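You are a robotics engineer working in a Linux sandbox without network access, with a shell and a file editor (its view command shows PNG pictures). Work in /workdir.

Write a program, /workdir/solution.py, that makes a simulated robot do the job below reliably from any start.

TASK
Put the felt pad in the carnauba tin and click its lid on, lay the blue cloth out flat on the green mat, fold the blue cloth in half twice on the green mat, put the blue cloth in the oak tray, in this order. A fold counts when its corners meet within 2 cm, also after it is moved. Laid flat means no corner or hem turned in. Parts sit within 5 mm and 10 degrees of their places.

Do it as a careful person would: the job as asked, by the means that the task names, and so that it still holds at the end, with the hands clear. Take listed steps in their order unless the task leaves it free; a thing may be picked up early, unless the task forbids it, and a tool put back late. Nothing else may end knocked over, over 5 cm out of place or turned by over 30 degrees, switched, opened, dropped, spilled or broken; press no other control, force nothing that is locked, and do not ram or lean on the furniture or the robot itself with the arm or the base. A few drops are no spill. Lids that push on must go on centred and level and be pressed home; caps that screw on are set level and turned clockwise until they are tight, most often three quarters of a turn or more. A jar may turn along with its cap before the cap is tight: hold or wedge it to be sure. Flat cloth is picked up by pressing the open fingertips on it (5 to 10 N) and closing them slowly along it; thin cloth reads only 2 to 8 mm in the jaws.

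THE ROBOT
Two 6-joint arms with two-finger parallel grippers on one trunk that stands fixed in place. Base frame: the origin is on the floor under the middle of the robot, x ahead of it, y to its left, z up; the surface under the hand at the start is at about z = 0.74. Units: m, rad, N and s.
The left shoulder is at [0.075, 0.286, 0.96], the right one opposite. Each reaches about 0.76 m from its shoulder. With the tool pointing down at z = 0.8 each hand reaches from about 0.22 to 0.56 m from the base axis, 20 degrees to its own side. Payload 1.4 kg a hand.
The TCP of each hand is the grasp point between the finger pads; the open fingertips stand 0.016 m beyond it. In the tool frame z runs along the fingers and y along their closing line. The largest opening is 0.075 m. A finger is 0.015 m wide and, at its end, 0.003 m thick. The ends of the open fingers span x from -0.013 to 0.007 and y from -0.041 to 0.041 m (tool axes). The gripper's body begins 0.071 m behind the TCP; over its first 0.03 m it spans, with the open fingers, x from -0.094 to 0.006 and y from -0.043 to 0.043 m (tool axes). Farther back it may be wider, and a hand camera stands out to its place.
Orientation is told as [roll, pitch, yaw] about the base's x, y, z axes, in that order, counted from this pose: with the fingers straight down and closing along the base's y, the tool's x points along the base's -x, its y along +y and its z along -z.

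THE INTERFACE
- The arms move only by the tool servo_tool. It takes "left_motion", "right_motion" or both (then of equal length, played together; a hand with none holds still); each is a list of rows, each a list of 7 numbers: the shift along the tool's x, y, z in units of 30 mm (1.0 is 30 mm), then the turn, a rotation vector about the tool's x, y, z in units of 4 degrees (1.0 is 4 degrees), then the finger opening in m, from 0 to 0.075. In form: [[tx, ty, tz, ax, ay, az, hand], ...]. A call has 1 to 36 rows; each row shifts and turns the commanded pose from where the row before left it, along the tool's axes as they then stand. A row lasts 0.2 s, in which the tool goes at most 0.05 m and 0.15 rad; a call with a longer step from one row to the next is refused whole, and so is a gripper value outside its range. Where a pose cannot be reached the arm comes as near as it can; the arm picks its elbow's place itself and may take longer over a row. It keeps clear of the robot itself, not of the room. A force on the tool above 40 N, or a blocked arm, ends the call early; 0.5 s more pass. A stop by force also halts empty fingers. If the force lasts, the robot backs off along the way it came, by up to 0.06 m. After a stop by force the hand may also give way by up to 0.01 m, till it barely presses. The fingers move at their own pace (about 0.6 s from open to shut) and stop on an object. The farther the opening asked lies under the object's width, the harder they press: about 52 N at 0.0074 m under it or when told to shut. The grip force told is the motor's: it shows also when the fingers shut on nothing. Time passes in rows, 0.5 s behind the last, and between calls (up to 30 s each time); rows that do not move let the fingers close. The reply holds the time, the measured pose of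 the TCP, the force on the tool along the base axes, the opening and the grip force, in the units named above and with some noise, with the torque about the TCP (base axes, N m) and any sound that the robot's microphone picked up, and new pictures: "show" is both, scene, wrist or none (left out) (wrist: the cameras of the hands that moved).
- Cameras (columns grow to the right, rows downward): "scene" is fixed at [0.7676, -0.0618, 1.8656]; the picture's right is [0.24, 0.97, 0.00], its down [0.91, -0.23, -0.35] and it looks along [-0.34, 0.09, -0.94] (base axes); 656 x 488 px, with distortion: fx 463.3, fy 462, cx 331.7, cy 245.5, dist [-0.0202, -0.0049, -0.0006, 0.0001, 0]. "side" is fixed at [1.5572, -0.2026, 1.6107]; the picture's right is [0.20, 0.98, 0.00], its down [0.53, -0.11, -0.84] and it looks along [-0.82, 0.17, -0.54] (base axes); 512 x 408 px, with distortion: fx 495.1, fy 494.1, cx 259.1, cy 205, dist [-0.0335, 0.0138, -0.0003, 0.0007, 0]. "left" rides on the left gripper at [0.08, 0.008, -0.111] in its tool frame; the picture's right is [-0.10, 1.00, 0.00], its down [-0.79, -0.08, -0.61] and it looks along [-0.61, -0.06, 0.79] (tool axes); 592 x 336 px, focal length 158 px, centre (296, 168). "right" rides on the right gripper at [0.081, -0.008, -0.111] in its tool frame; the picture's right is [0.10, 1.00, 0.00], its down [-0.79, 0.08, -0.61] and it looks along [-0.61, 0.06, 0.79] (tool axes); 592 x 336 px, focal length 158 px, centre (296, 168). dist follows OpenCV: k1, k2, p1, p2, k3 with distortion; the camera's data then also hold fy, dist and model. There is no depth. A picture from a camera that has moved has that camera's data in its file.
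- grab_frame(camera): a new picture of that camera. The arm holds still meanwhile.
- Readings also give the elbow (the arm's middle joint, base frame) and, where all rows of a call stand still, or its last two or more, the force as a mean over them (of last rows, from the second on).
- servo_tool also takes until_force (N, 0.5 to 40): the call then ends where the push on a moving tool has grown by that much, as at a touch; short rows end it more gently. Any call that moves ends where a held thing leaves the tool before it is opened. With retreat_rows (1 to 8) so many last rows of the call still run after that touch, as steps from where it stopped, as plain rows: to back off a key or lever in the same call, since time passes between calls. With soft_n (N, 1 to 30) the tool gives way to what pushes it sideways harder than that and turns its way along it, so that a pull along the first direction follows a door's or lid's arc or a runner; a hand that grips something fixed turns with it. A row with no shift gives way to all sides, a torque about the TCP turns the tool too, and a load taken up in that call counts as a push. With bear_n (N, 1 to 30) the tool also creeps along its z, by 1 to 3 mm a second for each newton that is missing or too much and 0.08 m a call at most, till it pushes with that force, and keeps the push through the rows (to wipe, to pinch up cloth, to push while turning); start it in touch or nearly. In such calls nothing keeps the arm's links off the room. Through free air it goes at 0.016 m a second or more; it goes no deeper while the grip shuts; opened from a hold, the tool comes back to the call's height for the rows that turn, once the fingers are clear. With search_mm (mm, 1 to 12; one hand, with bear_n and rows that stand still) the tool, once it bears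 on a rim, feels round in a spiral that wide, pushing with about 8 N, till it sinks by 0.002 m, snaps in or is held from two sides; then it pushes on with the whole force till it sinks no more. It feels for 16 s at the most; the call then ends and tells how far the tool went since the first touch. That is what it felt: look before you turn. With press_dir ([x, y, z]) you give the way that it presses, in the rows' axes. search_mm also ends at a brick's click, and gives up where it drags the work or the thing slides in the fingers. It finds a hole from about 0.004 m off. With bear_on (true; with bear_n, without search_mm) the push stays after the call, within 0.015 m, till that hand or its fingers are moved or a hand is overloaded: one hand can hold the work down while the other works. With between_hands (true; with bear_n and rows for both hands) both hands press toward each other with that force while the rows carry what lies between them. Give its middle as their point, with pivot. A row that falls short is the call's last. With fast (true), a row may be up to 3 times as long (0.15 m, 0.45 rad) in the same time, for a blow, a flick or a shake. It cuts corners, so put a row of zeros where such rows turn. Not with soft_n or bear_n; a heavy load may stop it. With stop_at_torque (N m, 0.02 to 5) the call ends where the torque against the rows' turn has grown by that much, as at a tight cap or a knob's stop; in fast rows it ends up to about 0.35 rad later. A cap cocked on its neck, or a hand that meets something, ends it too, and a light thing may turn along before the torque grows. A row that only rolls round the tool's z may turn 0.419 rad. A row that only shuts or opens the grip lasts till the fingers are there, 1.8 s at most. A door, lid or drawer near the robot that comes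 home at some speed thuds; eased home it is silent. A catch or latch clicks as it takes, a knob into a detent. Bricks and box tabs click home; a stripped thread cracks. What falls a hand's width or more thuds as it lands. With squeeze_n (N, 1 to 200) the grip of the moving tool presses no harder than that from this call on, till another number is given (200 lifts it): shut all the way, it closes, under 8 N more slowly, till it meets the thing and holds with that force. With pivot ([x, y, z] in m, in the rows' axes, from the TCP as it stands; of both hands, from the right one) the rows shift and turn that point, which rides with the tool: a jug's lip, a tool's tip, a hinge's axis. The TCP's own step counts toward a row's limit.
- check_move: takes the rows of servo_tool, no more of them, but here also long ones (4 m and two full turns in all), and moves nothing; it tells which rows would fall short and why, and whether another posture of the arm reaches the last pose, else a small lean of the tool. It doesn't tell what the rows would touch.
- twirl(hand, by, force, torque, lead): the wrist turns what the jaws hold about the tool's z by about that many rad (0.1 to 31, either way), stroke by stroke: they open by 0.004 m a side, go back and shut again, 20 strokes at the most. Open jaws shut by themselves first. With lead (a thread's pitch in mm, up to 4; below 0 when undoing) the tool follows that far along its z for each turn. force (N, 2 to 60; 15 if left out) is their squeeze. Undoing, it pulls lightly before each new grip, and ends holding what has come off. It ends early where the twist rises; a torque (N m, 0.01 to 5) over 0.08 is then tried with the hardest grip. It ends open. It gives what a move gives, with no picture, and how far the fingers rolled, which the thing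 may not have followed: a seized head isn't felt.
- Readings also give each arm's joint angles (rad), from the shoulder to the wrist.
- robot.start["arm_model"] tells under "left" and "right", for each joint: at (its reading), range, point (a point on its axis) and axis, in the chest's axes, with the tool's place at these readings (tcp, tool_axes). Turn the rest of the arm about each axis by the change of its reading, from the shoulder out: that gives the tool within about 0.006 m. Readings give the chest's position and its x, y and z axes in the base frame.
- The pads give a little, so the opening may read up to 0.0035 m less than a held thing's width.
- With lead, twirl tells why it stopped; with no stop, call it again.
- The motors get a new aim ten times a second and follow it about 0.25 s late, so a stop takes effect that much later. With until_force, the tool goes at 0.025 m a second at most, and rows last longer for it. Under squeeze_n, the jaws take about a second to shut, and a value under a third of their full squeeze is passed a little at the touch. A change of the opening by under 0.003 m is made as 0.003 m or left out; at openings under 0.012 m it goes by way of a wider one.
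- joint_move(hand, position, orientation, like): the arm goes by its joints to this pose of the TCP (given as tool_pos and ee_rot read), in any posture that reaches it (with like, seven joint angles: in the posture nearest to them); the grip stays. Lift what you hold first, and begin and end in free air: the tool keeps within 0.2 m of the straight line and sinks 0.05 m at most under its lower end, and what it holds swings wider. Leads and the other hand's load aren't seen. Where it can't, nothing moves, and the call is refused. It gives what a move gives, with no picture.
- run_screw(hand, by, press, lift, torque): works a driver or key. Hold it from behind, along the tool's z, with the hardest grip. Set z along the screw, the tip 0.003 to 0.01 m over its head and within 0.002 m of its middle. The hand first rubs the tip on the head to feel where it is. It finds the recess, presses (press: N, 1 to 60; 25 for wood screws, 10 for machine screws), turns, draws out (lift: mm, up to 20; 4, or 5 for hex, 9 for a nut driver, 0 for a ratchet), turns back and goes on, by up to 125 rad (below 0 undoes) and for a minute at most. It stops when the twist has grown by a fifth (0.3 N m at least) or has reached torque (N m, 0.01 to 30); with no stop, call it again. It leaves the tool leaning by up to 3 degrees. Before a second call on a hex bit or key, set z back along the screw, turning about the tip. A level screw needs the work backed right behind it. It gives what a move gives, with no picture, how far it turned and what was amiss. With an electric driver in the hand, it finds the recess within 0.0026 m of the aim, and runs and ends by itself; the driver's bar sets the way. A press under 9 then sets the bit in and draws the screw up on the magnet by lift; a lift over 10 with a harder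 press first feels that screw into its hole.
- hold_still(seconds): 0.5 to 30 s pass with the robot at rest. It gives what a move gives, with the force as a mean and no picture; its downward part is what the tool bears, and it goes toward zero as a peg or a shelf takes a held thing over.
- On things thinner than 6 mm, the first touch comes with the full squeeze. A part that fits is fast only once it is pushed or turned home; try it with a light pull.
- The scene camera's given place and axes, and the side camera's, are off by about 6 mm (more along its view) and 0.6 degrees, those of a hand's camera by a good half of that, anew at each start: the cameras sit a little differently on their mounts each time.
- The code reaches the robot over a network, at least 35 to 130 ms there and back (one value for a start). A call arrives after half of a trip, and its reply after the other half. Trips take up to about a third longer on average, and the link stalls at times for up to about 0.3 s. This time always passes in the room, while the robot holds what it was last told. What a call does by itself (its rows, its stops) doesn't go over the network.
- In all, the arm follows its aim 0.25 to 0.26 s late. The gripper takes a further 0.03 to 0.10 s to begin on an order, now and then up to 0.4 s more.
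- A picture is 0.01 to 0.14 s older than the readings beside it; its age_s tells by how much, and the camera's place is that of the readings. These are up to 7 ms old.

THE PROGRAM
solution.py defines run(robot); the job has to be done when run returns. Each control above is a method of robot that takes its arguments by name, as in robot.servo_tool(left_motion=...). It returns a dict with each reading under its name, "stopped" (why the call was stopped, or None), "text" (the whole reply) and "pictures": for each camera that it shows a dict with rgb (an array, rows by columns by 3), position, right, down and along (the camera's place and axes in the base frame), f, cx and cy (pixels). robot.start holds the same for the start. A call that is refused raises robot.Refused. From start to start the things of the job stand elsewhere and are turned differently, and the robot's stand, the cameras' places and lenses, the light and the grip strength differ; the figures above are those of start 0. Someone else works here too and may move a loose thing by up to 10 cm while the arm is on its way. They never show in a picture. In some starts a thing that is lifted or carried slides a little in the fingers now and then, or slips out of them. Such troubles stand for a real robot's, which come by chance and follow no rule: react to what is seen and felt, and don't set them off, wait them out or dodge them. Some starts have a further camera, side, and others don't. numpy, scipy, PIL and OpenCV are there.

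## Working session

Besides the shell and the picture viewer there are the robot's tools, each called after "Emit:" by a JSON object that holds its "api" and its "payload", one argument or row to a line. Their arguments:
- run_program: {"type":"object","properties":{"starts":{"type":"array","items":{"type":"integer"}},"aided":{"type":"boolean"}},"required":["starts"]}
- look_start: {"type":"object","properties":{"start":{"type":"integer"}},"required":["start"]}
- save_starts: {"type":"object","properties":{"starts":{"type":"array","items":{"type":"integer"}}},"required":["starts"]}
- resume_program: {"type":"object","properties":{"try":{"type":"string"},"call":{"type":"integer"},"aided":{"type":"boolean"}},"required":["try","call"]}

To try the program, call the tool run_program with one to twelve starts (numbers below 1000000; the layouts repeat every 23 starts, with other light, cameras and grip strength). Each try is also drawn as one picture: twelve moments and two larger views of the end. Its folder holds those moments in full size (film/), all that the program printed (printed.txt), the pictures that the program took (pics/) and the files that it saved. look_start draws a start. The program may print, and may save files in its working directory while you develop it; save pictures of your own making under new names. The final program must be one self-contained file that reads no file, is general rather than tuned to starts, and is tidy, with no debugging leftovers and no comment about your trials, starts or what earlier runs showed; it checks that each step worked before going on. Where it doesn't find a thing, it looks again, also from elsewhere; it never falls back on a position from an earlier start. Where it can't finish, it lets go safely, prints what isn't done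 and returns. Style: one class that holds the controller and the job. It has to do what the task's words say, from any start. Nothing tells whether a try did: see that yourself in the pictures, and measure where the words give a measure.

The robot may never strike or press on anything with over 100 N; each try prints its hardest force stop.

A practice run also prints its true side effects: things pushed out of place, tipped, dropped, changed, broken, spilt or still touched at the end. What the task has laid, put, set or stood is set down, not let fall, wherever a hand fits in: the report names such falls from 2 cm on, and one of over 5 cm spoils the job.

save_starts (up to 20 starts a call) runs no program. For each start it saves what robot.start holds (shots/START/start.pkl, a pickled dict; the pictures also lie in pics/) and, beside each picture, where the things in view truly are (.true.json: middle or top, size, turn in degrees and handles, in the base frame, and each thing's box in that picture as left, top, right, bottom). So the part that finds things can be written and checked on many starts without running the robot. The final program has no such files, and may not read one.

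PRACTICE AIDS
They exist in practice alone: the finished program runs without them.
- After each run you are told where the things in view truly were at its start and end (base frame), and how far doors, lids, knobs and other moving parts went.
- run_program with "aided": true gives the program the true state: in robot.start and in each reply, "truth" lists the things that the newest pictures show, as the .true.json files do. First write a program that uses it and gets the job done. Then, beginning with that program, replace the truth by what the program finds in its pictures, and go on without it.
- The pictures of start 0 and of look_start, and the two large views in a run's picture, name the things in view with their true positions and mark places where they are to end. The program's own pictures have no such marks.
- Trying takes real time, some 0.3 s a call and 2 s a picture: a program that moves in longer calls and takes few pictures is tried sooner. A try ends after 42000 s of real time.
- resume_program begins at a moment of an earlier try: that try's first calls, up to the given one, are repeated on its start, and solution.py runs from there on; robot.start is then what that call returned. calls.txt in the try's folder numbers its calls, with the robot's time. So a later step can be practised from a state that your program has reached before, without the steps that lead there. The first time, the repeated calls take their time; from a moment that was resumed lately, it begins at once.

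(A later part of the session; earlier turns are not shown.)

```bash
cd /workdir && cat src/50_ctrl.py src/42_cloth_vision.py
```

```text
# ---------------------------------------------------------------- controller and job

class Job:
    """Drives both arms and does the job. A step that cannot be finished raises RuntimeError."""

    def __init__(self, robot):
        self.robot = robot
        self.clicked = False
        self.note(robot.start)
        self.aim = dict(self.read)
        self.grips = {}
        self.mount = {}
        self.opening = {hand: OPEN for hand in SIDE}
        self.errors = {hand: USUAL_ERRORS.copy() for hand in SIDE}
        self.scene_error = np.zeros(6)
        self.tint = {}
        self.gripper = {}
        self.scene = self.mat = self.spot = self.tray = self.home = self.entry = self.tin = self.square = None

    # ------------------------------------------------------------ moving

    def note(self, reply):
        self.reading, self.read = reply, {}
        self.clicked |= any(sound in str(reply.get("heard")) for sound in ("snap", "click"))
        for hand in SIDE:
            axes = Rotation.from_euler("xyz", reply[hand + "_ee_rot"]).as_matrix() @ FINGERS_DOWN
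            self.read[hand] = pose_of(reply[hand + "_tool_pos"] + TIP_BEYOND_TCP * axes[:, 2], axes)

    def corrected(self, hand, read):
        return true_pose(hand, arm_joints(hand, read), self.errors[hand])

    def as_read(self, hand, pose):
        """What the arm reads when the hand is truly at this pose."""
        read = pose
        for _ in range(3):
            joints = arm_joints(hand, read)
            read = arm_pose(hand, joints) @ np.linalg.inv(true_pose(hand, joints, self.errors[hand])) @ pose
        return read

    def pose(self, hand):
        return self.corrected(hand, self.read[hand])

    def aimed(self, hand):
        return self.corrected(hand, self.aim[hand])

    def tip(self, hand):
        return self.pose(hand)[:3, 3]

    def width(self, hand):
        return self.reading[hand + "_gripper_width"]

    def squeeze(self, hand):
        return self.reading[hand + "_grasp_force"]

    def can_reach(self, hand, pose):
        return has_room(pose) and reaches(hand, self.as_read(hand, pose))

    def reaching(self, hand, point, lean=0.1, yaw=None):
        """A pose with level fingertips that leans as near to the given angle as the arm allows, or None."""
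        yaw = outward(hand, point) if yaw is None else yaw
        poses = (leaning(point, yaw, lean + more) for more in TILTS)
        return next((pose for pose in poses if self.can_reach(hand, pose)), None)

    def nearest_to(self, hand, pose):
        """The pose in reach that comes nearest to this one: tilted if need be, else drawn in."""
        inward = at_height(unit([0.4, 0.3 * SIDE[hand]] - pose[:2, 3]), 0.1)
        for back, tilt in product(np.arange(0, 0.3, 0.01), TILTS):
            near = tilted(shifted(pose, back * inward), outward(hand, pose[:3, 3]), tilt)
            roll = SIDE[hand] * arm_joints(hand, near)[5]
            near = near @ nudge([0, 0, 0, 0, 0, roll - np.clip(roll, -1.8, 1.8)])
            if reaches(hand, near) and self.can_reach(hand, near):
                return near
        raise RuntimeError("a place lies out of reach")

    def play(self, tracks, **options):
        """Sends each hand's list of (pose as read, opening); tells whether it ran to its end.

        A call also ends where cloth merely shifts in the fingers: then the rest is played.
        """
        while all(tracks.values()):
            motions = {hand + "_motion": [] for hand in tracks}
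            for hand, track in tracks.items():
                for pose, opening in track[:MOST_ROWS]:
                    motions[hand + "_motion"].append(row_between(self.aim[hand], pose, opening))
                    self.aim[hand], self.opening[hand] = pose, opening
            self.note(self.robot.servo_tool(**motions, **options))
            shift = re.search(r"row (\d+).*left the tool", self.reading["stopped"] or "")
            tracks = {hand: track[int(shift[1]) - 1 if shift else MOST_ROWS:] for hand, track in tracks.items()}
            if self.reading["stopped"] or "out of reach" in self.reading["text"]:
                for hand in SIDE:
                    self.aim_here(hand)
                if not shift:
                    return False
                count = max(rows_between(self.aim[hand], track[0][0], 0.15) for hand, track in tracks.items())
                tracks = {hand: [(blend(self.aim[hand], track[0][0], row / count), track[0][1])
                                 for row in range(1, count)] + track for hand, track in tracks.items()}
        return True

    def aim_here(self, hand):
        """Makes the hand's present pose its aim, which is unknown after a call that ended early."""
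        self.aim[hand] = self.read[hand]
        with suppress(self.robot.Refused):
            self.note(self.robot.joint_move(hand=hand, position=self.reading[hand + "_tool_pos"],
                                            orientation=self.reading[hand + "_ee_rot"],
                                            like=self.reading[hand + "_joint angles"]))

    def move(self, ways, speed=0.22, opening=None, rows=1, rest=0, calm=False, **options):
        """Moves hands together, each straight through its list of poses (None: stay).

        The fingers go to the opening over the first stretch; a stretch has at least so many rows.
        """
        tracks = {hand: [] for hand in ways}
        now = {hand: (self.aim[hand], self.opening[hand]) for hand in ways}
        for stretch in zip(*ways.values()):
            goals = {hand: now[hand][0] if pose is None else within_limits(hand, self.as_read(hand, pose))
                     for hand, pose in zip(ways, stretch)}
            count = max(rows, *(rows_between(now[hand][0], goal, speed) for hand, goal in goals.items()))
            for hand, goal in goals.items():
                pose, gap = now[hand]
                change = 0 if opening is None else opening - gap
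                tracks[hand] += [(blend(pose, goal, row / count), gap + change * row / count)
                                 for row in range(1, count + 1)]
                now[hand] = tracks[hand][-1]
        if calm:
            tracks = {hand: calmed([(self.aim[hand], self.opening[hand])] + track) for hand, track in tracks.items()}
        return self.play({hand: track + track[-1:] * rest for hand, track in tracks.items()}, **options)

    def go(self, hand, *poses, **options):
        return self.move({hand: poses}, **options)

    def settle(self, goals, within=0.0015, tries=3):
        """Works off what friction leaves between free hands and goals near them."""
        for _ in range(tries):
            misses = {hand: goal[:3, 3] - self.tip(hand) for hand, goal in goals.items()}
            misses = {hand: miss for hand, miss in misses.items() if within < length(miss) < 0.03}
            if not misses:
                return
            self.play({hand: [(shifted(self.aim[hand], 0.85 * miss), self.opening[hand])] * 2
                       for hand, miss in misses.items()})

    def travel(self, goals, height=TABLE + 0.11, **options):
        """Takes hands to their goals, crossing the bench at no less than this height."""
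        ways = {}
        for hand, goal in goals.items():
            start = self.aimed(hand)
            joints = np.linspace(arm_joints(hand, start), arm_joints(hand, goal), 4)
            way = [start] + [arm_pose(hand, between) for between in joints[1:-1]] + [goal]
            ways[hand] = [shifted(pose, UP * max(0, height - pose[2, 3])) for pose in way] + [goal]
        return self.move(ways, **options)

    def park(self, *hands):
        """Opens the hands and swings them out to the sides, clear of the scene camera's view."""
        goals = {hand: self.reaching(hand, [0.18, 0.55 * SIDE[hand], 0.98]) for hand in hands or SIDE}
        goals = {hand: goal for hand, goal in goals.items() if length(goal[:3, 3] - self.tip(hand)) > 0.03}
        if goals and not self.travel(goals, opening=OPEN):
            for hand, goal in 2 * list(goals.items()):
                self.go(hand, shifted(self.pose(hand), 0.08 * unit(self.tip(hand) - self.tip(OTHER[hand])) * [1, 1, 0]))
                self.travel({hand: goal}, opening=OPEN)

    # ------------------------------------------------------------ looking

    def look(self, camera):
        picture = self.robot.grab_frame(camera=camera)["pictures"][camera]
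        rgb = np.asarray(picture["rgb"], np.float32)
        dist = picture.get("dist")
        view = {"rgb": rgb, "grey": rgb.mean(axis=2), "pose": camera_pose(picture),
                "focal": np.array([picture["f"], picture.get("fy") or picture["f"]]),
                "centre": np.array([picture["cx"], picture["cy"]]),
                "dist": np.zeros(5) if dist is None else np.array(dist, float),
                "blind": self.gripper.get(camera, np.zeros(rgb.shape[:2], bool))}
        if camera in SIDE:
            mount = self.mount.setdefault(camera, np.linalg.inv(self.read[camera]) @ view["pose"])
            self.read[camera] = view["pose"] @ np.linalg.inv(mount)  # a hand may creep on after a call
            view["joints"] = arm_joints(camera, self.read[camera])
            view["pose"] = self.pose(camera) @ mount @ nudge(self.errors[camera][16:])
        else:
            view["pose"] = view["pose"] @ nudge(self.scene_error)
        if self.tint.get(camera) is None:
            self.tint[camera] = mat_tint(view, self.mat)
        tint = self.tint[camera]
        view["colour"] = chroma(rgb) - ((-0.15, -0.22) if tint is None else tint)
        view["blue"] = view["colour"][..., 1] - view["colour"][..., 0]
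        return view

    def calibrate(self):
        """Finds the mat, then fits the scene camera and both arms to its edges."""
        for hand in SIDE:
            self.look(hand)
        self.park()
        for _ in range(3):
            self.tint.clear()
            view = self.look("scene")
            self.mat = find_mat(view)
            if self.mat is not None:
                break
        else:
            raise RuntimeError("the green mat was not found")
        self.fit_scene_camera(view)
        views = {hand: [] for hand in SIDE}
        for ahead, aside, height, twist, lean in ((-0.08, 0.32, 0.15, -0.7, 0.0), (0.1, 0.22, 0.16, -0.3, 0.3),
                                                  (0.0, 0.15, 0.2, 0.8, 0.2), (-0.1, 0.15, 0.16, 0.2, -0.1),
                                                  (-0.1, 0.2, 0.13, -0.1, 0.6)):
            goals = {}
            for hand, side in SIDE.items():
                point = at_height(from_frame(self.mat, [ahead, aside * side]), TABLE + height)
                goals[hand] = self.nearest_to(hand, leaning(point, outward(hand, point) + twist * side, lean))
            self.travel(goals, rest=1)
            for hand in SIDE:
                views[hand].append(self.look(hand))
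        for hand in SIDE:
            self.fit_arm(hand, views[hand])

    def fit_scene_camera(self, view):
        rays = sight_lines(view, mat_edge(view))
        spread = np.array([0.006, 0.006, 0.012, 0.01, 0.01, 0.01])

        def misfit(error):
            pixels = off_mat_edge(view["pose"] @ nudge(error * spread), rays, self.mat) * view["focal"][0]
            return np.r_[2 * pixels, error]

        self.scene_error = spread * least_squares(misfit, np.zeros(6), loss="soft_l1").x

    def fit_arm(self, hand, views):
        mount = self.mount[hand]
        self.gripper[hand], tips = gripper_shape(views, project({**views[0], "pose": mount}, OPEN_TIPS))
        sightings = [(view["joints"], sight_lines(view, mat_edge(view))) for view in views]

        def misfit(scaled, tolerance):
            errors = USUAL_ERRORS + ERROR_SPREAD * scaled
            camera = mount @ nudge(errors[16:])
            pixels = views[0]["focal"][0] * np.concatenate(
                [off_mat_edge(true_pose(hand, joints, errors) @ camera, rays, self.mat)
                 for joints, rays in sightings])
            off_tips = project({**views[0], "pose": camera}, OPEN_TIPS) - tips
            return np.r_[scaled, 3 * off_tips.ravel(), 0.6 * tolerance * np.arctan(pixels / tolerance)]

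        scaled = np.zeros(len(USUAL_ERRORS))
        for tolerance in (15, 4, 1.5):
            fit = least_squares(misfit, scaled, args=(tolerance,), ftol=1e-3, max_nfev=15)
            scaled = fit.x
        self.errors[hand] = USUAL_ERRORS + ERROR_SPREAD * scaled
        return np.median(abs(fit.fun[len(scaled):])) / 0.6

# ---------------------------------------------------------------- the cloth in pictures

def cloth_outline(view, mat):
    """Places 2 mm apart round the cloth, anticlockwise; None if it does not show."""
    places = grid(mat[:2] + [0.0, 0.05], 0.6, 0.002)
    blue = (from_above(view, "blue", places, TABLE + 0.003) > BLUE) & (into_frame(mat, places)[..., 0] > -MAT / 2 - 0.05)
    mask = largest_patch(morph(morph(blue, cv2.MORPH_OPEN, 1), cv2.MORPH_CLOSE, 5))
    if mask.sum() < 1000:
        return None
    line = ndimage.gaussian_filter1d(outlines(mask)[0], 1.5, axis=0, mode="wrap")
    line = places[0, 0] + 0.002 * line[:, ::-1]
    along = np.cumsum(length(line - np.roll(line, 1, axis=0)))
    steps = np.arange(0, along[-1], 0.002)
    return np.stack([np.interp(steps, along, part, period=along[-1]) for part in line.T], axis=-1)


def spread_of(outline):
    """The share of the cloth's area that its outline covers."""
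    return cv2.contourArea(outline.astype(np.float32)) / CLOTH ** 2


def tips_of(outline):
    """Where the outline juts out: place, inner angle and the way inward."""
    ahead = unit(np.roll(outline, -20, axis=0) - np.roll(outline, -4, axis=0))
    behind = unit(np.roll(outline, 20, axis=0) - np.roll(outline, 4, axis=0))
    angles = (bearing(behind) - bearing(ahead)) % (2 * np.pi)
    chords = length(np.roll(outline, -14, axis=0) - np.roll(outline, 14, axis=0))
    sharpest = (chords == ndimage.minimum_filter1d(chords, 21, mode="wrap")) & (angles < 2.6)
    return [Tip(outline[index], angles[index], heading(bearing(ahead[index]) + angles[index] / 2))
            for index in np.flatnonzero(sharpest)]


def near_any(tip, places):
    return any(length(tip.place - place) < 0.06 for place in places)


def pairs_of(outline, spent):
    """Pairs of tips for the two hands, first those that are most like neighbouring corners.

    Tips at places that are spent count less. Each pair tells whether the cloth lies beyond it.
    """
    pairs = []
    for left, right in permutations(tips_of(outline), 2):
        hem, bulge = left.place - right.place, aside(left.place, right.place, outline)
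        if abs(bearing(hem) - np.pi / 2) < 1.3 and 0.18 < length(hem) < 1.12 * CLOTH:
            flaws = (abs(length(hem) - CLOTH) + min(bulge.max(), -bulge.min()) + 0.01 * (bulge.mean() < 0)
                     + 0.04 * (abs(left.angle - np.pi / 2) + abs(right.angle - np.pi / 2))
                     + 0.02 * (near_any(left, spent) + near_any(right, spent)) ** 3)
            pairs.append((flaws, {"left": left, "right": right}, bulge.mean() > 0))
    limit = 0.3 if spread_of(outline) > 0.6 else 0.19
    return [(tips, beyond) for flaws, tips, beyond in sorted(pairs, key=lambda pair: pair[0]) if flaws < limit]


def four_corners(outline):
    """Corners of the four straight sides that fit the outline, and how far it strays from them."""
    box = cv2.boxPoints(cv2.minAreaRect(outline.astype(np.float32) * 1000)) / 1000
    corners = box[np.argsort(bearing(box - box.mean(axis=0)))].astype(float)
    corners = np.roll(corners, -np.argmax([unit(second - first)[0] for first, second in sides_of(corners)]), axis=0)
    for _ in range(3):
        gaps = abs(np.array([aside(first, second, outline) for first, second in sides_of(corners)]))
        lines = []
        for side in range(4):
            points = outline[gaps.argmin(axis=0) == side].astype(np.float32) * 1000
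            if len(points) < 10:
                return corners, CLOTH
            dx, dy, x, y = cv2.fitLine(points, cv2.DIST_L1, 0, 0.01, 0.01).ravel()
            lines.append([dy, -dx, (dx * y - dy * x) / 1000])
        crossings = np.cross(np.roll(lines, 1, axis=0), lines)
        if abs(crossings[:, 2]).min() < 0.5:
            return corners, CLOTH
        corners = (crossings[:, :2] / crossings[:, 2:]).astype(float)
    return corners, max(gaps.min(axis=0).max(), 0.7 * length(outline[:, None] - corners).min(axis=0).max())


def corner_tip(corners, index):
    ways = unit(corners[[index - 1, (index + 1) % 4]] - corners[index])
    return Tip(corners[index], np.pi / 2, unit(ways.sum(axis=0)))


def side_middle(view, first, second):
    """The middle of a side of the cloth: at the woven stripe next to halfway, where one shows."""
    middle, along = (first + second) / 2, unit(second - first)
    steps, depths = np.arange(-0.024, 0.0241, 0.001), np.linspace(0.008, 0.03, 12)
    places = middle + steps[:, None, None] * along + depths[:, None] * heading(bearing(along) + np.pi / 2)
    light = sample(view["rgb"][..., 0], project(view, at_height(places, TABLE + 0.004))).mean(axis=1)
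    light = ndimage.gaussian_filter1d(light, 2)
    return middle + steps[light.argmax()] * along * (light.max() > 1.15 * np.median(light))


def halving_line(view, corners):
    """A tip for each hand at the middles of the left and right sides, such that the hands face each other."""
    right, left = side_middle(view, *corners[:2]), side_middle(view, *corners[2:])
    across = unit(right - left)
    return {"left": Tip(left, np.pi, across, bearing(across)), "right": Tip(right, np.pi, -across, bearing(-across))}


def outer_corners(view, tip, height, fan=0.5):
    """The two of the cloth's own corners that lie farthest to either side of a tip of several layers."""
    places = grid(tip.place, 0.07, 0.001)
    mask = largest_patch(morph(from_above(view, "blue", places, height) > 0.7 * BLUE, cv2.MORPH_CLOSE, 3))
    if not mask.any():
        raise RuntimeError("the corner of the cloth was not found")
    ways = heading(bearing(-tip.inward) + np.array([-fan, fan]))
    return places[mask][(places[mask] @ ways.T).argmax(axis=0)]


def between_corners(view, corners, hand):
    """The place halfway between the two corners on a hand's side, as its camera shows them."""
    tips = [corner_tip(corners, index) for index in ((2, 3) if hand == "left" else (0, 1))]
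    return np.mean([outer_corners(view, tip, TABLE + 0.003) for tip in tips], axis=(0, 1))


def top_corner(view, corners, height):
    """How well the stripes on the folded cloth match a flat quarter of it, and where they put its own corner."""
    stripes = np.exp(-((abs(np.arange(-0.068, 0.069, 0.002)) - CLOTH / 12) / 0.003) ** 2).astype(np.float32)
    fits = []
    for angle in bearing(corners[0] - corners[2]) - np.pi / 4 + np.linspace(-0.2, 0.2, 17):
        frame = np.r_[corners.mean(axis=0), angle]
        places = at_height(from_frame(frame, grid([0, 0], 0.094, 0.002)), height)
        light = np.nan_to_num(sample(view["rgb"][..., 0], project(view, places)))
        scores = cv2.matchTemplate(cv2.morphologyEx(light, cv2.MORPH_TOPHAT, disc(3)),
                                   np.maximum.outer(stripes, stripes), cv2.TM_CCOEFF_NORMED)
        shift = 0.002 * np.array(np.unravel_index(scores.argmax(), scores.shape)) - 0.026
        fits.append((scores.max(), from_frame(frame, shift + CLOTH / 4)))
    return max(fits, key=lambda fit: fit[0])


def shortfalls(outline):
    """How far the outline stays short of each of its four corners."""
    return length(outline[:, None] - four_corners(outline)[0]).min(axis=0)


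def is_open(outline):
    """Whether all four sides of the cloth show, whatever its corners do."""
    return spread_of(outline) > 0.78 and abs(side_lengths(four_corners(outline)[0]) - CLOTH).max() < 0.05


def misshape(outline, size):
    """How far an outline is from a rectangle of this size along x and y."""
    corners, stray = four_corners(outline)
    return max(stray, abs(side_lengths(corners) - np.tile(size, 2)).max() / 2)
```

```bash
cd /workdir && cat dev/full.py dev/harness.py solution.py; cat dev/hv.py dev/cv2v.py dev/gv.py dev/of.py
```

```text
from harness import *
def run_no(): return int(os.path.basename(os.getcwd())[:3])
def S(x): return str((np.asarray(x)*1000).round().astype(int).tolist()).replace(' ','')
def inside(*names): return next((f.name for f in traceback.extract_stack() if f.name in names),None)
def faults(v):
    t=v['truth']['blue cloth']
    if t.get('lies_open',0)<.7: return '%d%%'%(100*t.get('lies_open',0))
    o=cloth_outline(v,v['mat']); c,_=four_corners(o); T=to_world(v['mat'],v['truth'],t['own_corners']); s=''
    for i in (0,3,1,2):
        k=length(T[:,:2]-c[i]).argmin(); d=length(T[k,:2]-c[i])*1000
        s+=('.' if d<16 else '%d%s'%(d,'u' if T[k,2]<TABLE+.0016 else 'o'))+('/' if i==3 else '')
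    return ('%d(%s)'%(1000*misshape(o,(CLOTH,CLOTH)),s)).replace('(../..)','')
class TimeUp(BaseException): pass
class Lab(Dev):
    cap=1e9
    def see_cloth(s):
        o=super().see_cloth(); s.before=s.corners(); did=s.__dict__.pop('did',None)
        if did in('f1','sw'): s.half(did,o)
        elif did: s.views[-1]['tag']=did; print('OFF',s.__dict__.pop('who','')+did+faults({**s.views[-1],**s.scene}))
        if s.robot.t>s.cap and inside('flatten'): raise Exception('cap')
        return o
    def plan_lay(s,o,sp,turn):
        p=super().plan_lay(o,sp,turn); s.did='U' if turn else 'a'; return p
    def hang_out(s,*a): s.did='H'; super().hang_out(*a)
    def open_corner(s,*a): s.did='S'; super().open_corner(*a)
    def pull_hem(s,c,h,*a):
        s.did='P'; n=s.robot.n; super().pull_hem(c,h,*a); s.who='FN'[h[0]-2]+'!'*(s.robot.n<n+3)
    def halve(s,*a): super().halve(*a); s.did='f1'
    def pinch(s,tips,*a):
        T=s.before[:,:2]; s.nips=0; r=super().pinch(tips,*a)
        s.who=''.join((lambda d:str(d.argmin()) if d.min()<.038 else '~' if d.min()<.07 else 'x')(length(T-s.grips[h][:2,3])) for h in tips if s.grips.get(h) is not None)+'+'*(s.nips-1)+'!'*(not r)
        if inside('halve') and tips:
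            t=s.corners(); t=t[np.argsort(-t[:,1])]; print('OFF mid',*[h[0]+S((t[2*i:2*i+2,:2].mean(0)-s.tip(h)[:2])@heading(line_between(s.grips)[1]-np.pi/2)) for i,h in enumerate(SIDE) if h in tips])
        return r
    def nip(s,*a): s.nips+=1; super().nip(*a)
    def set_down(s,*h,**k):
        if inside('flatten') and not s.holding(*h): s.who=s.__dict__.get('who','')+'?'
        super().set_down(*h,**k)
    def swivel(s,*a): s.did='sw'; super().swivel(*a)
    def order(s): a=s.half0; o=np.lexsort((a[:,2],a[:,0]>a[:,0].mean())); return o[[2,3,1,0]]
    open_side='left'
    def fold_over(s,*a,**k):
        s.half0=s.before; t=s.half0[s.order()]; print('OFF s',S(t[[1,2]]-t[[0,3]])); super().fold_over(*a,**k)
    def tighten(s,hands,f):
        super().tighten(hands,f)
        if inside('scoop'):
            h=hands[0]; s.look(h,'ar'); s.views[-1]['label']='shut'; print('OFF',h[0]+'%.1f/%.0f'%(s.width(h)*1000,s.squeeze(h)),*([S((s.corners()[s.order()][2:]-s.tip(h))@s.pose(h)[:3,[2,0]]*[-1,1])] if h=='left' else []))
    def settle(s,g,*a,**k):
        super().settle(g,*a,**k); who=traceback.extract_stack()[-2].name
        if who=='scoop': s.look(next(iter(g)),'ar'); s.views[-1]['label']='gap'
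    def scoop(s,*a): r=super().scoop(*a); print('OFF h'+S(r)); return r
    def half(s,tag,o):
        s.views[-1]['tag']=tag; t=s.corners(); D=length(t[:,None]-t)
        pr=sorted([(a,b) if t[a,2]>t[b,2] else (b,a) for a in range(4) for b in range(a) if D[a,b]<.12],key=lambda p:-t[p[0],1])
        print('OFF',tag,'#%d'%s.robot.n,S([t[a]-t[b] for a,b in pr]) if tag=='f1' else '','m'+S(min(misshape(o,(CLOTH/2,CLOTH)),misshape(o,(CLOTH,CLOTH/2)))))
    def see_square(s,a):
        try: super().see_square(a)
        finally: s.views[-1]['tag']='f2'
        _,tip,d,neat=s.square; t=s.corners()[s.order()]; q=np.c_[into_frame(np.r_[t[0,:2],bearing(-tip.inward)-np.pi/4],t)[:,::SIDE[s.open_side]],t[:,2]-t[0,2]]
        if inside('line_up'): return print('OFF li',S(length(t[:,None,:2]-t[:,:2]).max()))
        print('OFF #%d'%s.robot.n,'saw',S(d),'n%.0f'%(100*neat),'s'+S(side_lengths(s.square.corners)[[3,0]]-CLOTH/2),'=%.0f/%.0f'%(length(t[:,None,:2]-t[:,:2]).max()*1000,length(t[:,None]-t).max()*1000),S(q[1:]))
    def gather(s):
        g=super().gather(); print('OFF w%.1f'%(1000*s.width('right'))); return g
    def put_lid_on(s):
        super().put_lid_on(); print('OFF t%d'%s.robot.t,S(s.true('carnauba tin lid')-s.true('carnauba wax tin')))
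    def fold_twice(s,c):
        print('OFF NL #%d t%d'%(s.robot.n,s.robot.t),'z'+S(s.corners()[:,2]-TABLE),s.robot.truth['blue cloth']['lies_open'])
        try: return super().fold_twice(c)
        except RuntimeError as e: print('OFF',e); raise
    def stow_cloth(s):
        print('OFF STOW')
        try: super().stow_cloth(); print('OFF DONE t%d'%s.robot.t)
        except RuntimeError as e: print('OFF',e); raise
class Once(Lab):
    def check_square(s): pass
    def put_cloth_away(s): s.slide_tray(s.plan_bench()); s.fold_twice(s.flatten()); s.stow_cloth()
class Cloth(Once):
    def put_pad_in_tin(s): pass
    def put_lid_on(s): pass
    def tidy_up(s): pass
import sys, os, time, pickle, copy, traceback, shutil, re
sys.path[:0]=['/workdir','/workdir/dev']
import job
from job import *
np.set_printoptions(precision=3,suppress=True,linewidth=220)
Square.__new__.__defaults__=(None,)
class Spy:
    def __init__(s,robot): s.r=robot; s.start=robot.start; s.Refused=robot.Refused; s.n=0; s.truth={}; s.take(robot.start); s.job=None; s.states={}; s.t=robot.start.get('time_s',0)
    def take(s,r):
        for t in r.get('truth') or []: s.truth[t['name']+(' floor' if t['name']=='oak tray' and 'top' in t else '')]=t
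    def __getattr__(s,name):
        def f(**kw):
            if s.job: s.states[s.n]={k:(v if k=='gripper' else copy.deepcopy(v)) for k,v in s.job.__dict__.items() if k not in('robot','views','scene')}
            t=time.time(); r=getattr(s.r,name)(**kw); s.n+=1; s.take(r)
            if name in('servo_tool','joint_move'):
                j=s.job; j.note(r); who=[f.name for f in traceback.extract_stack()[:-1] if f.name not in('play','move','go','travel')][-1]
                extra=[l for l in r['text'].split('\n') if 'reach' in l or not re.match(r'(left|right)[_ ]|time_s|chest|stopped in',l)]
                print(f"#{s.n} t{r['time_s']:.0f}+{r['time_s']-s.t:.1f} {who}",*[f"{h[0]}{j.tip(h)} F{np.round(r[h+'_wrist_force']).astype(int)} w{r[h+'_gripper_width']*1000:.1f} g{r[h+'_grasp_force']:.0f}" for h in SIDE if h+'_motion' in kw or kw.get('hand')==h],(r['stopped'] or '')[:175],*extra)
                s.t=r['time_s']
            return r
        return f
class Dev(Job):
    def __init__(s,robot,state=None):
        spy=Spy(robot); s.views=[]
        if state is None: super().__init__(spy)
        else: s.__dict__.update(state); s.robot=spy
        spy.job=s
    def look(s,camera,tag=None):
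        v=super().look(camera); tag=tag or traceback.extract_stack()[-2].name
        name=f'v/{s.robot.n:03d}_{camera}_{tag}.png'; os.makedirs('v',exist_ok=True); cv2.imwrite(name,v['rgb'][:,:,::-1].astype(np.uint8))
        s.views.append(dict({k:x for k,x in v.items() if k not in('rgb','grey','colour','blue')},name=name,n=s.robot.n,camera=camera,tag=tag,tint=s.tint[camera],truth=copy.deepcopy(s.robot.truth),mat=s.mat,tray=s.tray,hands={h:s.pose(h) for h in SIDE},widths={h:s.width(h) for h in SIDE}))
        return v
    def snap(s,tag,*cams):
        for c in cams:
            try: s.look(c,tag)
            except s.robot.Refused: pass
        if 'blue cloth' in s.robot.truth: print('   ',tag,s.corners().round(3).tolist(),s.robot.truth['blue cloth'].get('lies_open'),s.robot.truth['blue cloth']['top_z'])
    def w(s,p): return to_world(s.mat,s.robot.truth,p)
    def corners(s): return s.w(s.robot.truth['blue cloth']['own_corners'])
    def true(s,name): return s.w(s.robot.truth[name]['centre'])
    def fit_arm(s,hand,views):
        t=time.process_time(); r=super().fit_arm(hand,views); print('fit',hand,'px',r,'cpu %.1f'%(time.process_time()-t),((s.errors[hand]-USUAL_ERRORS)/ERROR_SPREAD).round(1)); return r
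def to_world(mat,truth,p):
    p=np.array(p,float); m=truth['green mat']['top']; p[...,:2]=from_frame(mat,p[...,:2]-m[:2]); return p
def start_no(): return int(re.search(r'start(\d+)',os.getcwd()).group(1))
def drive(robot,fn,resume=None,cls=Dev):
    out=sys.stdout; sys.stdout=open('log.txt','w',buffering=1); shutil.copy('/workdir/job.py','job_used.py'); t=time.time()
    j=cls(robot,state_at(*resume) if resume else None); msg=None
    if resume: j.robot.n=resume[1]
    try: msg=fn(j)
    except Exception as e: traceback.print_exc(file=sys.stdout); msg='EXC '+repr(e)
    finally:
        j.robot.states[j.robot.n]={k:v for k,v in j.__dict__.items() if k not in('robot','views','scene')}
        pickle.dump(j.views,open('views.pkl','wb')); pickle.dump(j.robot.states,open('states.pkl','wb')); print('RESULT',msg); sys.stdout=out
    print(msg or '','real %.0f cpu %.0f'%(time.time()-t,time.process_time()))
def views(run,pick=lambda v:True):
    for v in pickle.load(open(f'/workdir/runs/{run}/views.pkl','rb')):
        if not pick(v): continue
        v['rgb']=cv2.imread(f'/workdir/runs/{run}/'+v['name'])[:,:,::-1].astype(np.float32); v['grey']=v['rgb'].mean(2)
        v['colour']=chroma(v['rgb'])-(v['tint'] if v['tint'] is not None else (-.15,-.22)); v['blue']=v['colour'][...,1]-v['colour'][...,0]
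        yield v
def top(v,middle,reach,step=0.001,z=TABLE):
    return np.nan_to_num(sample(v['rgb'],project(v,at_height(grid(middle,reach,step),z))))[:,:,::-1].astype(np.uint8).copy()
def offline(run,n):
    j=Job.__new__(Job); j.__dict__.update(state_at(run,n)); return j
def state_at(run,n):
    S=pickle.load(open(f'/workdir/runs/{run}/states.pkl','rb')); return dict(dict(grips={}),**S[n])|dict(aim=S[n-1]['aim'],opening=S[n-1]['opening'])
import sys; sys.path.insert(0,'/workdir/dev')
from full import *
def exp(j): j.fold_twice(four_corners(j.see_cloth())[0]); j.stow_cloth()
def run(robot): drive(robot,exp,resume=('171_start21',216),cls=Once)
# hv.py cols runs: labelled 'ar' pictures and the last scene picture
import sys; sys.path.insert(0,'/workdir/dev')
from gv import *
L=[];N=[]
for r in sys.argv[2:]:
    r,_,pat=r.partition(':')
    for v in views(r,lambda v:v['tag'] in('ar','f2') and re.search(pat,v.get('label','f2')+v['camera'])):
        L.append(close(v,240) if v['camera']=='scene' else cv2.resize(v['rgb'][70:250,176:416,::-1].astype(np.uint8),(320,240),interpolation=cv2.INTER_CUBIC)); N.append(r[:3]+' '+v.get('label','')+' '+v['camera'][0])
montage(L,int(sys.argv[1]),1,labels=N)
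# cv2v.py cols runs: see_corner pictures, raw crop and from above
import sys; sys.path.insert(0,'/workdir/dev')
from gv import *
L=[];N=[]
for r in sys.argv[2:]:
    r,_,ns=r.partition(':')
    for v in views(r,lambda v:str(v['n']) in ns.split(',')):
        T=to_world(v['mat'],v['truth'],v['truth']['blue cloth']['own_corners']); T=T[np.argsort(T[:,0])[:2]]; print(v['n'],T.round(3).tolist(),v['hands']['right'][:3,3],v['hands']['right'][:3,2])
        L.append(cv2.resize(v['rgb'][90:225,236:416,::-1].astype(np.uint8),(400,300),interpolation=cv2.INTER_CUBIC)); N.append(r[:3]+' %d'%v['n'])
montage(L,int(sys.argv[1]),1,labels=N)
# rows of wrist crops + scene close-ups: gv.py regex cols size runs...
import sys; sys.path.insert(0,'/workdir/dev')
from harness import *
from mont import montage
def close(v,S,reach=None):
    c=to_world(v['mat'],v['truth'],v['truth']['blue cloth']['own_corners']) if 'blue cloth' in v['truth'] else []; o=cloth_outline(v,v['mat'])
    if o is None: o=rectangle(v['mat'],.6)
    m=(o.min(0)+o.max(0))/2; r=reach or np.ptp(o,axis=0).max()/2+.02
    im=top(v,m,r,2*r/(S-1))[:S,:S].copy()
    for p in c: cv2.circle(im,tuple(int(x) for x in ((p[:2]-m+r)/(2*r)*S)[::-1]),2,(0,0,255),-1)
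    return im
def cell(v,S): return close(v,S) if v['camera']=='scene' else cv2.resize(v['rgb'][60:220,216:376,::-1].astype(np.uint8),(S,S),interpolation=cv2.INTER_CUBIC)
if __name__=='__main__':
    S=int(sys.argv[3]); L=[(cell(v,S),f"{r[:3]}/{r.split('start')[1]}:{v['n']}") for r in sys.argv[4:] for v in views(r,lambda v:re.fullmatch(sys.argv[1],v['tag']))]
    montage([x[0] for x in L],int(sys.argv[2]),1,labels=[x[1] for x in L])
import sys,glob,os
for a in sys.argv[1:]:
  for p in sorted(glob.glob(f'/workdir/runs/{a}' if '_' in a else f'/workdir/runs/{a}_*'),key=lambda p:int(p.split('start')[1])):
    r=os.path.basename(p); print(r[:3]+'/'+r.split('start')[1],' | '.join(l[4:].strip() for l in open(p+'/log.txt') if l.startswith(('OFF','RESULT EXC','Stopped'))).replace('| NL','\n   '))
```

```bash
cd /workdir && python dev/of.py 174 | sed 's/ | / /g' | grep -o '^174/[0-9]*\|#[0-9]* saw [^#]*STOW.*' | cut -c1-330; sed -n '/def plan_bench/,$p' src/60_tray.py; grep -n "def " src/60_tray.py src/40_tray_vision.py
```

```text
174/1
174/2
#254 saw 13 n88 s[-7,-5] =20/26 [[-9,2,5],[-9,-17,17],[5,-6,10]] STOW li 20 li 20 w4.6 #287 saw 17 n83 s[-9,-16] =15/19 [[0,-1,6],[-5,-8,16],[10,-6,10]] DONE t550
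174/3
174/6
174/9
174/12
174/13
174/15
#264 saw 11 n76 s[6,-1] =18/20 [[2,0,2],[-2,10,14],[-16,2,12]] STOW li 18 w6.4 the cloth is not folded square 3H34% 31a39% xH33% x2a43% 32a36(35u38u/18o17o) 01?a38% 0xa63% 12a15(30o20o/..) S15(31o19o/..) 12U49(41o64o/.48u) 03a18(../16u.) FP17(../27u18u) NP5 
#608 saw 18 n81 s[5,-1] =46/50 [[5,-2,1],[-31,-10,18],[-40,-7,21]] STOW li 41 li 41 w4.6 #640 saw 17 n82 s[-8,0] =31/39 [[7,0,0],[-5,-7,25],[-21,-13,23]] DONE t1156
174/17
174/18
#625 saw 19 n80 s[1,13] =27/30 [[4,-1,5],[-1,12,14],[-20,9,19]] STOW li 29 li 29 w6.7 the cloth is not folded square x+?H23% LT EXC Exception('cap')
174/20
#762 saw 16 n84 s[2,-2] =20/25 [[-6,3,1],[-2,-4,15],[-20,2,14]] STOW li 22 w6.7 #785 saw 24 n92 s[-19,1] =24/29 [[0,-1,19],[-3,-2,29],[-12,19,15]] the corners of the cloth do not meet LT EXC Exception('cap')
174/22
#724 saw 16 n87 s[0,-2] =12/18 [[-2,2,0],[-6,-2,11],[-12,3,14]] STOW li 12 li 12 li 12 li 12 li 12 the corner of the folded cloth could not be taken LT EXC Exception('cap')
    def plan_bench(self):
        """Chooses where the tray stands during the work, and over which corner of its well the cloth will come."""
        reach = from_frame(self.tray, list(product((-TRAY_OUTER, TRAY_LEDGE), (-TRAY_OUTER, TRAY_OUTER))))
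        away = min(0, self.spot[1] - CLOTH / 2 - 0.045 - reach[:, 1].max())
        plans = []
        for corner, hindrance in ((-1, 0.6), (1, 0.15), (3, 0.0), (5, 0.0)):
            way = self.tray[2] + corner * np.pi / 4
            start = self.tray[0] + RUN_UP * np.cos(way)
            ahead = np.clip(start, max(self.mat[0] - 0.12, 0.35), 0.6) - start
            plans.append((abs(wrapped(way - np.pi / 2)) + hindrance + 4 * abs(ahead), ahead, corner * np.pi / 4))
        _, ahead, self.entry = min(plans)
        to_bench_edge = min(0, self.mat[0] - MAT / 2 - 0.015 - reach[:, 0].min())
        return self.tray + [max(ahead, to_bench_edge), away, 0]

    # ------------------------------------------------------------ pad, tin and lid

    def spy(self, view, thing, near, reach):
        """The middle of the top of pad or lid, if it shows near a place."""
        for within in (reach, 0.02):
            on_tin = thing is LID and length(near - self.tin) < 0.02
            level = SEAT if on_tin else level_at(self.tray, near)
            near = find_round(view, thing, near, within, level, thing.look)
            if near is None:
                return None
        return at_height(near, level + thing.height)

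    def seek(self, thing):
        middle = from_frame(self.tray, [0.07, 0])
        for view in self.views_of(middle, 0.16):
            top = self.spy(view, thing, middle, 0.3)
            if top is not None:
                return top
        raise RuntimeError(f"the {thing.name} was not found")

    def views_of_tin(self):
        for height in (0.035, 0.06):
            above = self.reaching("right", at_height(self.tin, RIM + height), 0.2)
            if above is None:
                raise RuntimeError("the tin is out of reach")
            self.travel({"right": above}, height=above[2, 3], opening=OPEN, rest=1)
            yield self.look("right")

    def seek_tin(self):
        """Finds the open tin on the tray's ledge, and measures its place from close by."""
        ledge = from_frame(self.tray, [(TRAY_OUTER + TRAY_LEDGE) / 2, 0])
        for view in self.views_of(ledge, 0.16):
            self.tin = find_round(view, TIN, ledge, 0.12, LEDGE_TOP, TIN.look)
            for close in () if self.tin is None else self.views_of_tin():
                place = find_round(close, TIN, self.tin, 0.03, LEDGE_TOP, TIN.look)
                if place is not None:
                    self.tin = place
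                    return
        raise RuntimeError("the tin was not found")

    def grip_round(self, top, opening):
        """The pose at a round thing's top that keeps the fingers off tin and walls, with a lean that suits the tin."""
        def cramped(twist):
            fingers = rectangle(np.r_[top[:2], outward("right", top) + twist], (0.024, opening + 0.01))
            walls = abs(abs(into_frame(self.tray, fingers)).max(axis=1) - TRAY_WALL) - 0.005
            return 0.002 * abs(twist) - min(walls.min(), length(fingers - self.tin).min() - 0.034, 0.006)

        twists = sorted(np.arange(-1.5, 1.6, 0.25), key=cramped)
        for twist_at_tin, twist, lean in product((0, -0.4, -0.8, 0.8), twists, np.arange(0.1, 0.8, 0.04)):
            grip = leaning(top, outward("right", top) + twist, lean)
            at_tin = leaning(at_height(self.tin, SEAT), outward("right", self.tin) + twist_at_tin, lean)
            if all(self.can_reach("right", shifted(pose, up * UP)) for pose in (grip, at_tin) for up in (-0.02, 0.05)):
                return grip, at_tin
        raise RuntimeError("a part lies out of reach")

    def fetch(self, thing):
        """Picks pad or lid up once it stays where it was seen; the pose that holds it on the tin's seat, or None."""
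        top, opening = self.seek(thing), 2 * thing.radius + 0.016
        for _ in range(5):
            grip, at_tin = self.grip_round(top, opening)
            self.travel({"right": shifted(grip, 0.012 * UP)}, height=TRAY_TOP + 0.045, opening=opening, rest=2)
            seen, top = top, self.spy(self.look("right"), thing, top[:2], 0.12)
            if top is None:
                top = self.seek(thing)
            elif length(top - seen) < 0.008:
                break
        else:
            return None
        self.settle({"right": placed(grip, top + 0.005 * UP)})
        self.settle({"right": placed(grip, top - thing.bite * UP)}, tries=2)
        self.go("right", None, opening=0.0, squeeze_n=thing.squeeze)
        depth = top[2] - self.tip("right")[2]
        if self.holds(thing):
            self.go("right", placed(grip, at_height(top, max(top[2], TRAY_TOP + thing.height))), speed=0.1)
        if self.holds(thing):
            return shifted(at_tin, (thing.height - depth) * UP)
        self.let_go("right", opening=opening)
        return None

    def holds(self, thing):
        return -0.011 < self.width("right") - 2 * thing.radius < 0.005

    def bring(self, thing, seated):
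        """Carries pad or lid over the tin; the seated pose, corrected for how it sits in the fingers, or None."""
        above = shifted(seated, 0.02 * UP)
        self.go("right", shifted(above, at_height(0.06 * unit(self.tip("right")[:2] - self.tin), 0)), above,
                speed=0.1, rest=1)
        view = self.look("right")
        tip = self.tip("right")
        middle = find_round(view, thing, tip, thing.radius / 2, tip[2] + SEAT - seated[2, 3], "felt", "metal")
        if not self.holds(thing):
            self.let_go("right", opening=OPEN)
            return None
        return seated if middle is None else shifted(seated, at_height(tip[:2] - middle, 0))

    def release_pad(self, seated):
        """Feels for the tin's mouth with the pad, and lets go as low as the fingers can still open over the rim."""
        for miss in FEELING:
            at_rim = placed(seated, at_height(from_frame(np.r_[seated[:2, 3], yaw_of(seated)], 1.5 * miss), RIM))
            self.settle({"right": shifted(at_rim, 0.016 * UP)}, within=0.001)
            self.settle({"right": shifted(at_rim, 0.005 * UP)}, tries=2)
            if self.tip("right")[2] < RIM + 0.009:
                break
        for height in (0.009, 0.013, 0.017):
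            self.go("right", None, opening=0.048)
            if self.width("right") > 0.045:
                break
            self.go("right", None, opening=0.0)
            self.settle({"right": shifted(at_rim, height * UP)}, tries=2)
        self.withdraw("right")

    def pad_is_seated(self):
        return any(find_round(view, PAD, self.tin, 0.008, WAX, PAD.look) is not None for view in self.views_of_tin())

    def stroke_rim(self, angle):
        """Passes the shut fingers over the tin from one side, so that a pad that caught on its rim tips in."""
        over = self.nearest_to("right", leaning(at_height(self.tin, RIM + 0.007), outward("right", self.tin), 0.1))
        beside = shifted(over, at_height(0.055 * heading(yaw_of(over) + angle), 0))
        self.travel({"right": beside}, opening=0.0)
        self.go("right", over, speed=0.04)

    def put_pad_in_tin(self):
        self.seek_tin()
        for _ in range(6):
            seated = self.fetch(PAD)
            seated = None if seated is None else self.bring(PAD, seated)
            if seated is not None:
                self.release_pad(seated)
            for angle in np.pi * np.array([0, 1, 0.5, -0.5, 0]):
                if self.pad_is_seated():
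                    return
                if seated is not None:
                    self.stroke_rim(angle)
        raise RuntimeError("the pad would not go into the tin")

    def seat_lid(self, seated):
        """Hooks the tilted lid over the tin's near rim and rolls it level; tells whether it sank onto its seat."""
        yaw, middle = yaw_of(seated), at_height(self.tin, SEAT + LID.height / 2)

        def held(out, up, tilt=0.0):
            swing = tilted(pose_of(middle, np.eye(3)), yaw, tilt) @ shifted(seated, -middle)
            return shifted(swing, at_height(out * heading(yaw), up))

        self.go("right", held(-0.008, 0.027, 0.33))
        self.settle({"right": held(-0.008, 0.012, 0.33)})
        self.settle({"right": held(0.003, 0.011, 0.33)})
        self.go("right", held(0.008, 0.001), held(0.0, -0.005), rows=6, rest=1)
        return self.tip("right")[2] < seated[2, 3] + 0.004

    def press_home(self):
        """Bears down harder and harder until a click is heard, then eases off."""
        pose = self.pose("right")
        for force in range(9, 46, 4):
            if self.clicked or not self.go("right", pushing("right", pose, -force * UP), rows=2):
                break
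        self.go("right", pose, rows=3)

    def put_lid_on(self):
        for _ in range(5):
            seated, self.clicked = self.fetch(LID), False
            for miss in FEELING:
                aim = None if seated is None else self.bring(LID, seated)
                if aim is None:
                    break
                if self.seat_lid(shifted(aim, turn("z", yaw_of(aim)) @ at_height(miss, 0))) or self.clicked:
                    self.press_home()
                if self.clicked:
                    break
                self.go("right", shifted(aim, 0.03 * UP), speed=0.08)
            else:
                in_well = shifted(seated, at_height(self.tray[:2] - self.tin, TRAY_FLOOR - SEAT))
                self.travel({"right": self.nearest_to("right", in_well)}, height=RIM + 0.03, speed=0.1)
            self.let_go("right", opening=OPEN)
            if self.clicked and any(self.spy(view, LID, self.tin, 0.02) is not None for view in self.views_of_tin()):
                return
        raise RuntimeError("the lid would not click on")

src/60_tray.py:2:    def views_of(self, place, height):
src/60_tray.py:13:    def see_tray(self, near):
src/60_tray.py:21:    def wall_grip(self, goal):
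src/60_tray.py:38:    def slide_tray(self, goal):
src/60_tray.py:56:    def plan_bench(self):
src/60_tray.py:72:    def spy(self, view, thing, near, reach):
src/60_tray.py:82:    def seek(self, thing):
src/60_tray.py:90:    def views_of_tin(self):
src/60_tray.py:98:    def seek_tin(self):
src/60_tray.py:110:    def grip_round(self, top, opening):
src/60_tray.py:112:        def cramped(twist):
src/60_tray.py:125:    def fetch(self, thing):
src/60_tray.py:149:    def holds(self, thing):
src/60_tray.py:152:    def bring(self, thing, seated):
src/60_tray.py:165:    def release_pad(self, seated):
src/60_tray.py:181:    def pad_is_seated(self):
src/60_tray.py:184:    def stroke_rim(self, angle):
src/60_tray.py:191:    def put_pad_in_tin(self):
src/60_tray.py:205:    def seat_lid(self, seated):
src/60_tray.py:209:        def held(out, up, tilt=0.0):
src/60_tray.py:219:    def press_home(self):
src/60_tray.py:227:    def put_lid_on(self):
src/40_tray_vision.py:3:def from_above(view, name, places, height):
src/40_tray_vision.py:11:def matched(image, pattern):
src/40_tray_vision.py:15:def edge_votes(view, places, height, patterns):
src/40_tray_vision.py:25:def beyond_tray(tray, places):
src/40_tray_vision.py:31:def level_at(tray, place):
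src/40_tray_vision.py:38:def by_wall(tray, place):
src/40_tray_vision.py:43:def find_tray(view, mat):
src/40_tray_vision.py:61:    def square(yaw, size, facing):
src/40_tray_vision.py:75:def find_round(view, thing, near, reach, level, *looks):
src/40_tray_vision.py:92:def look_of(view, middle, height):
```

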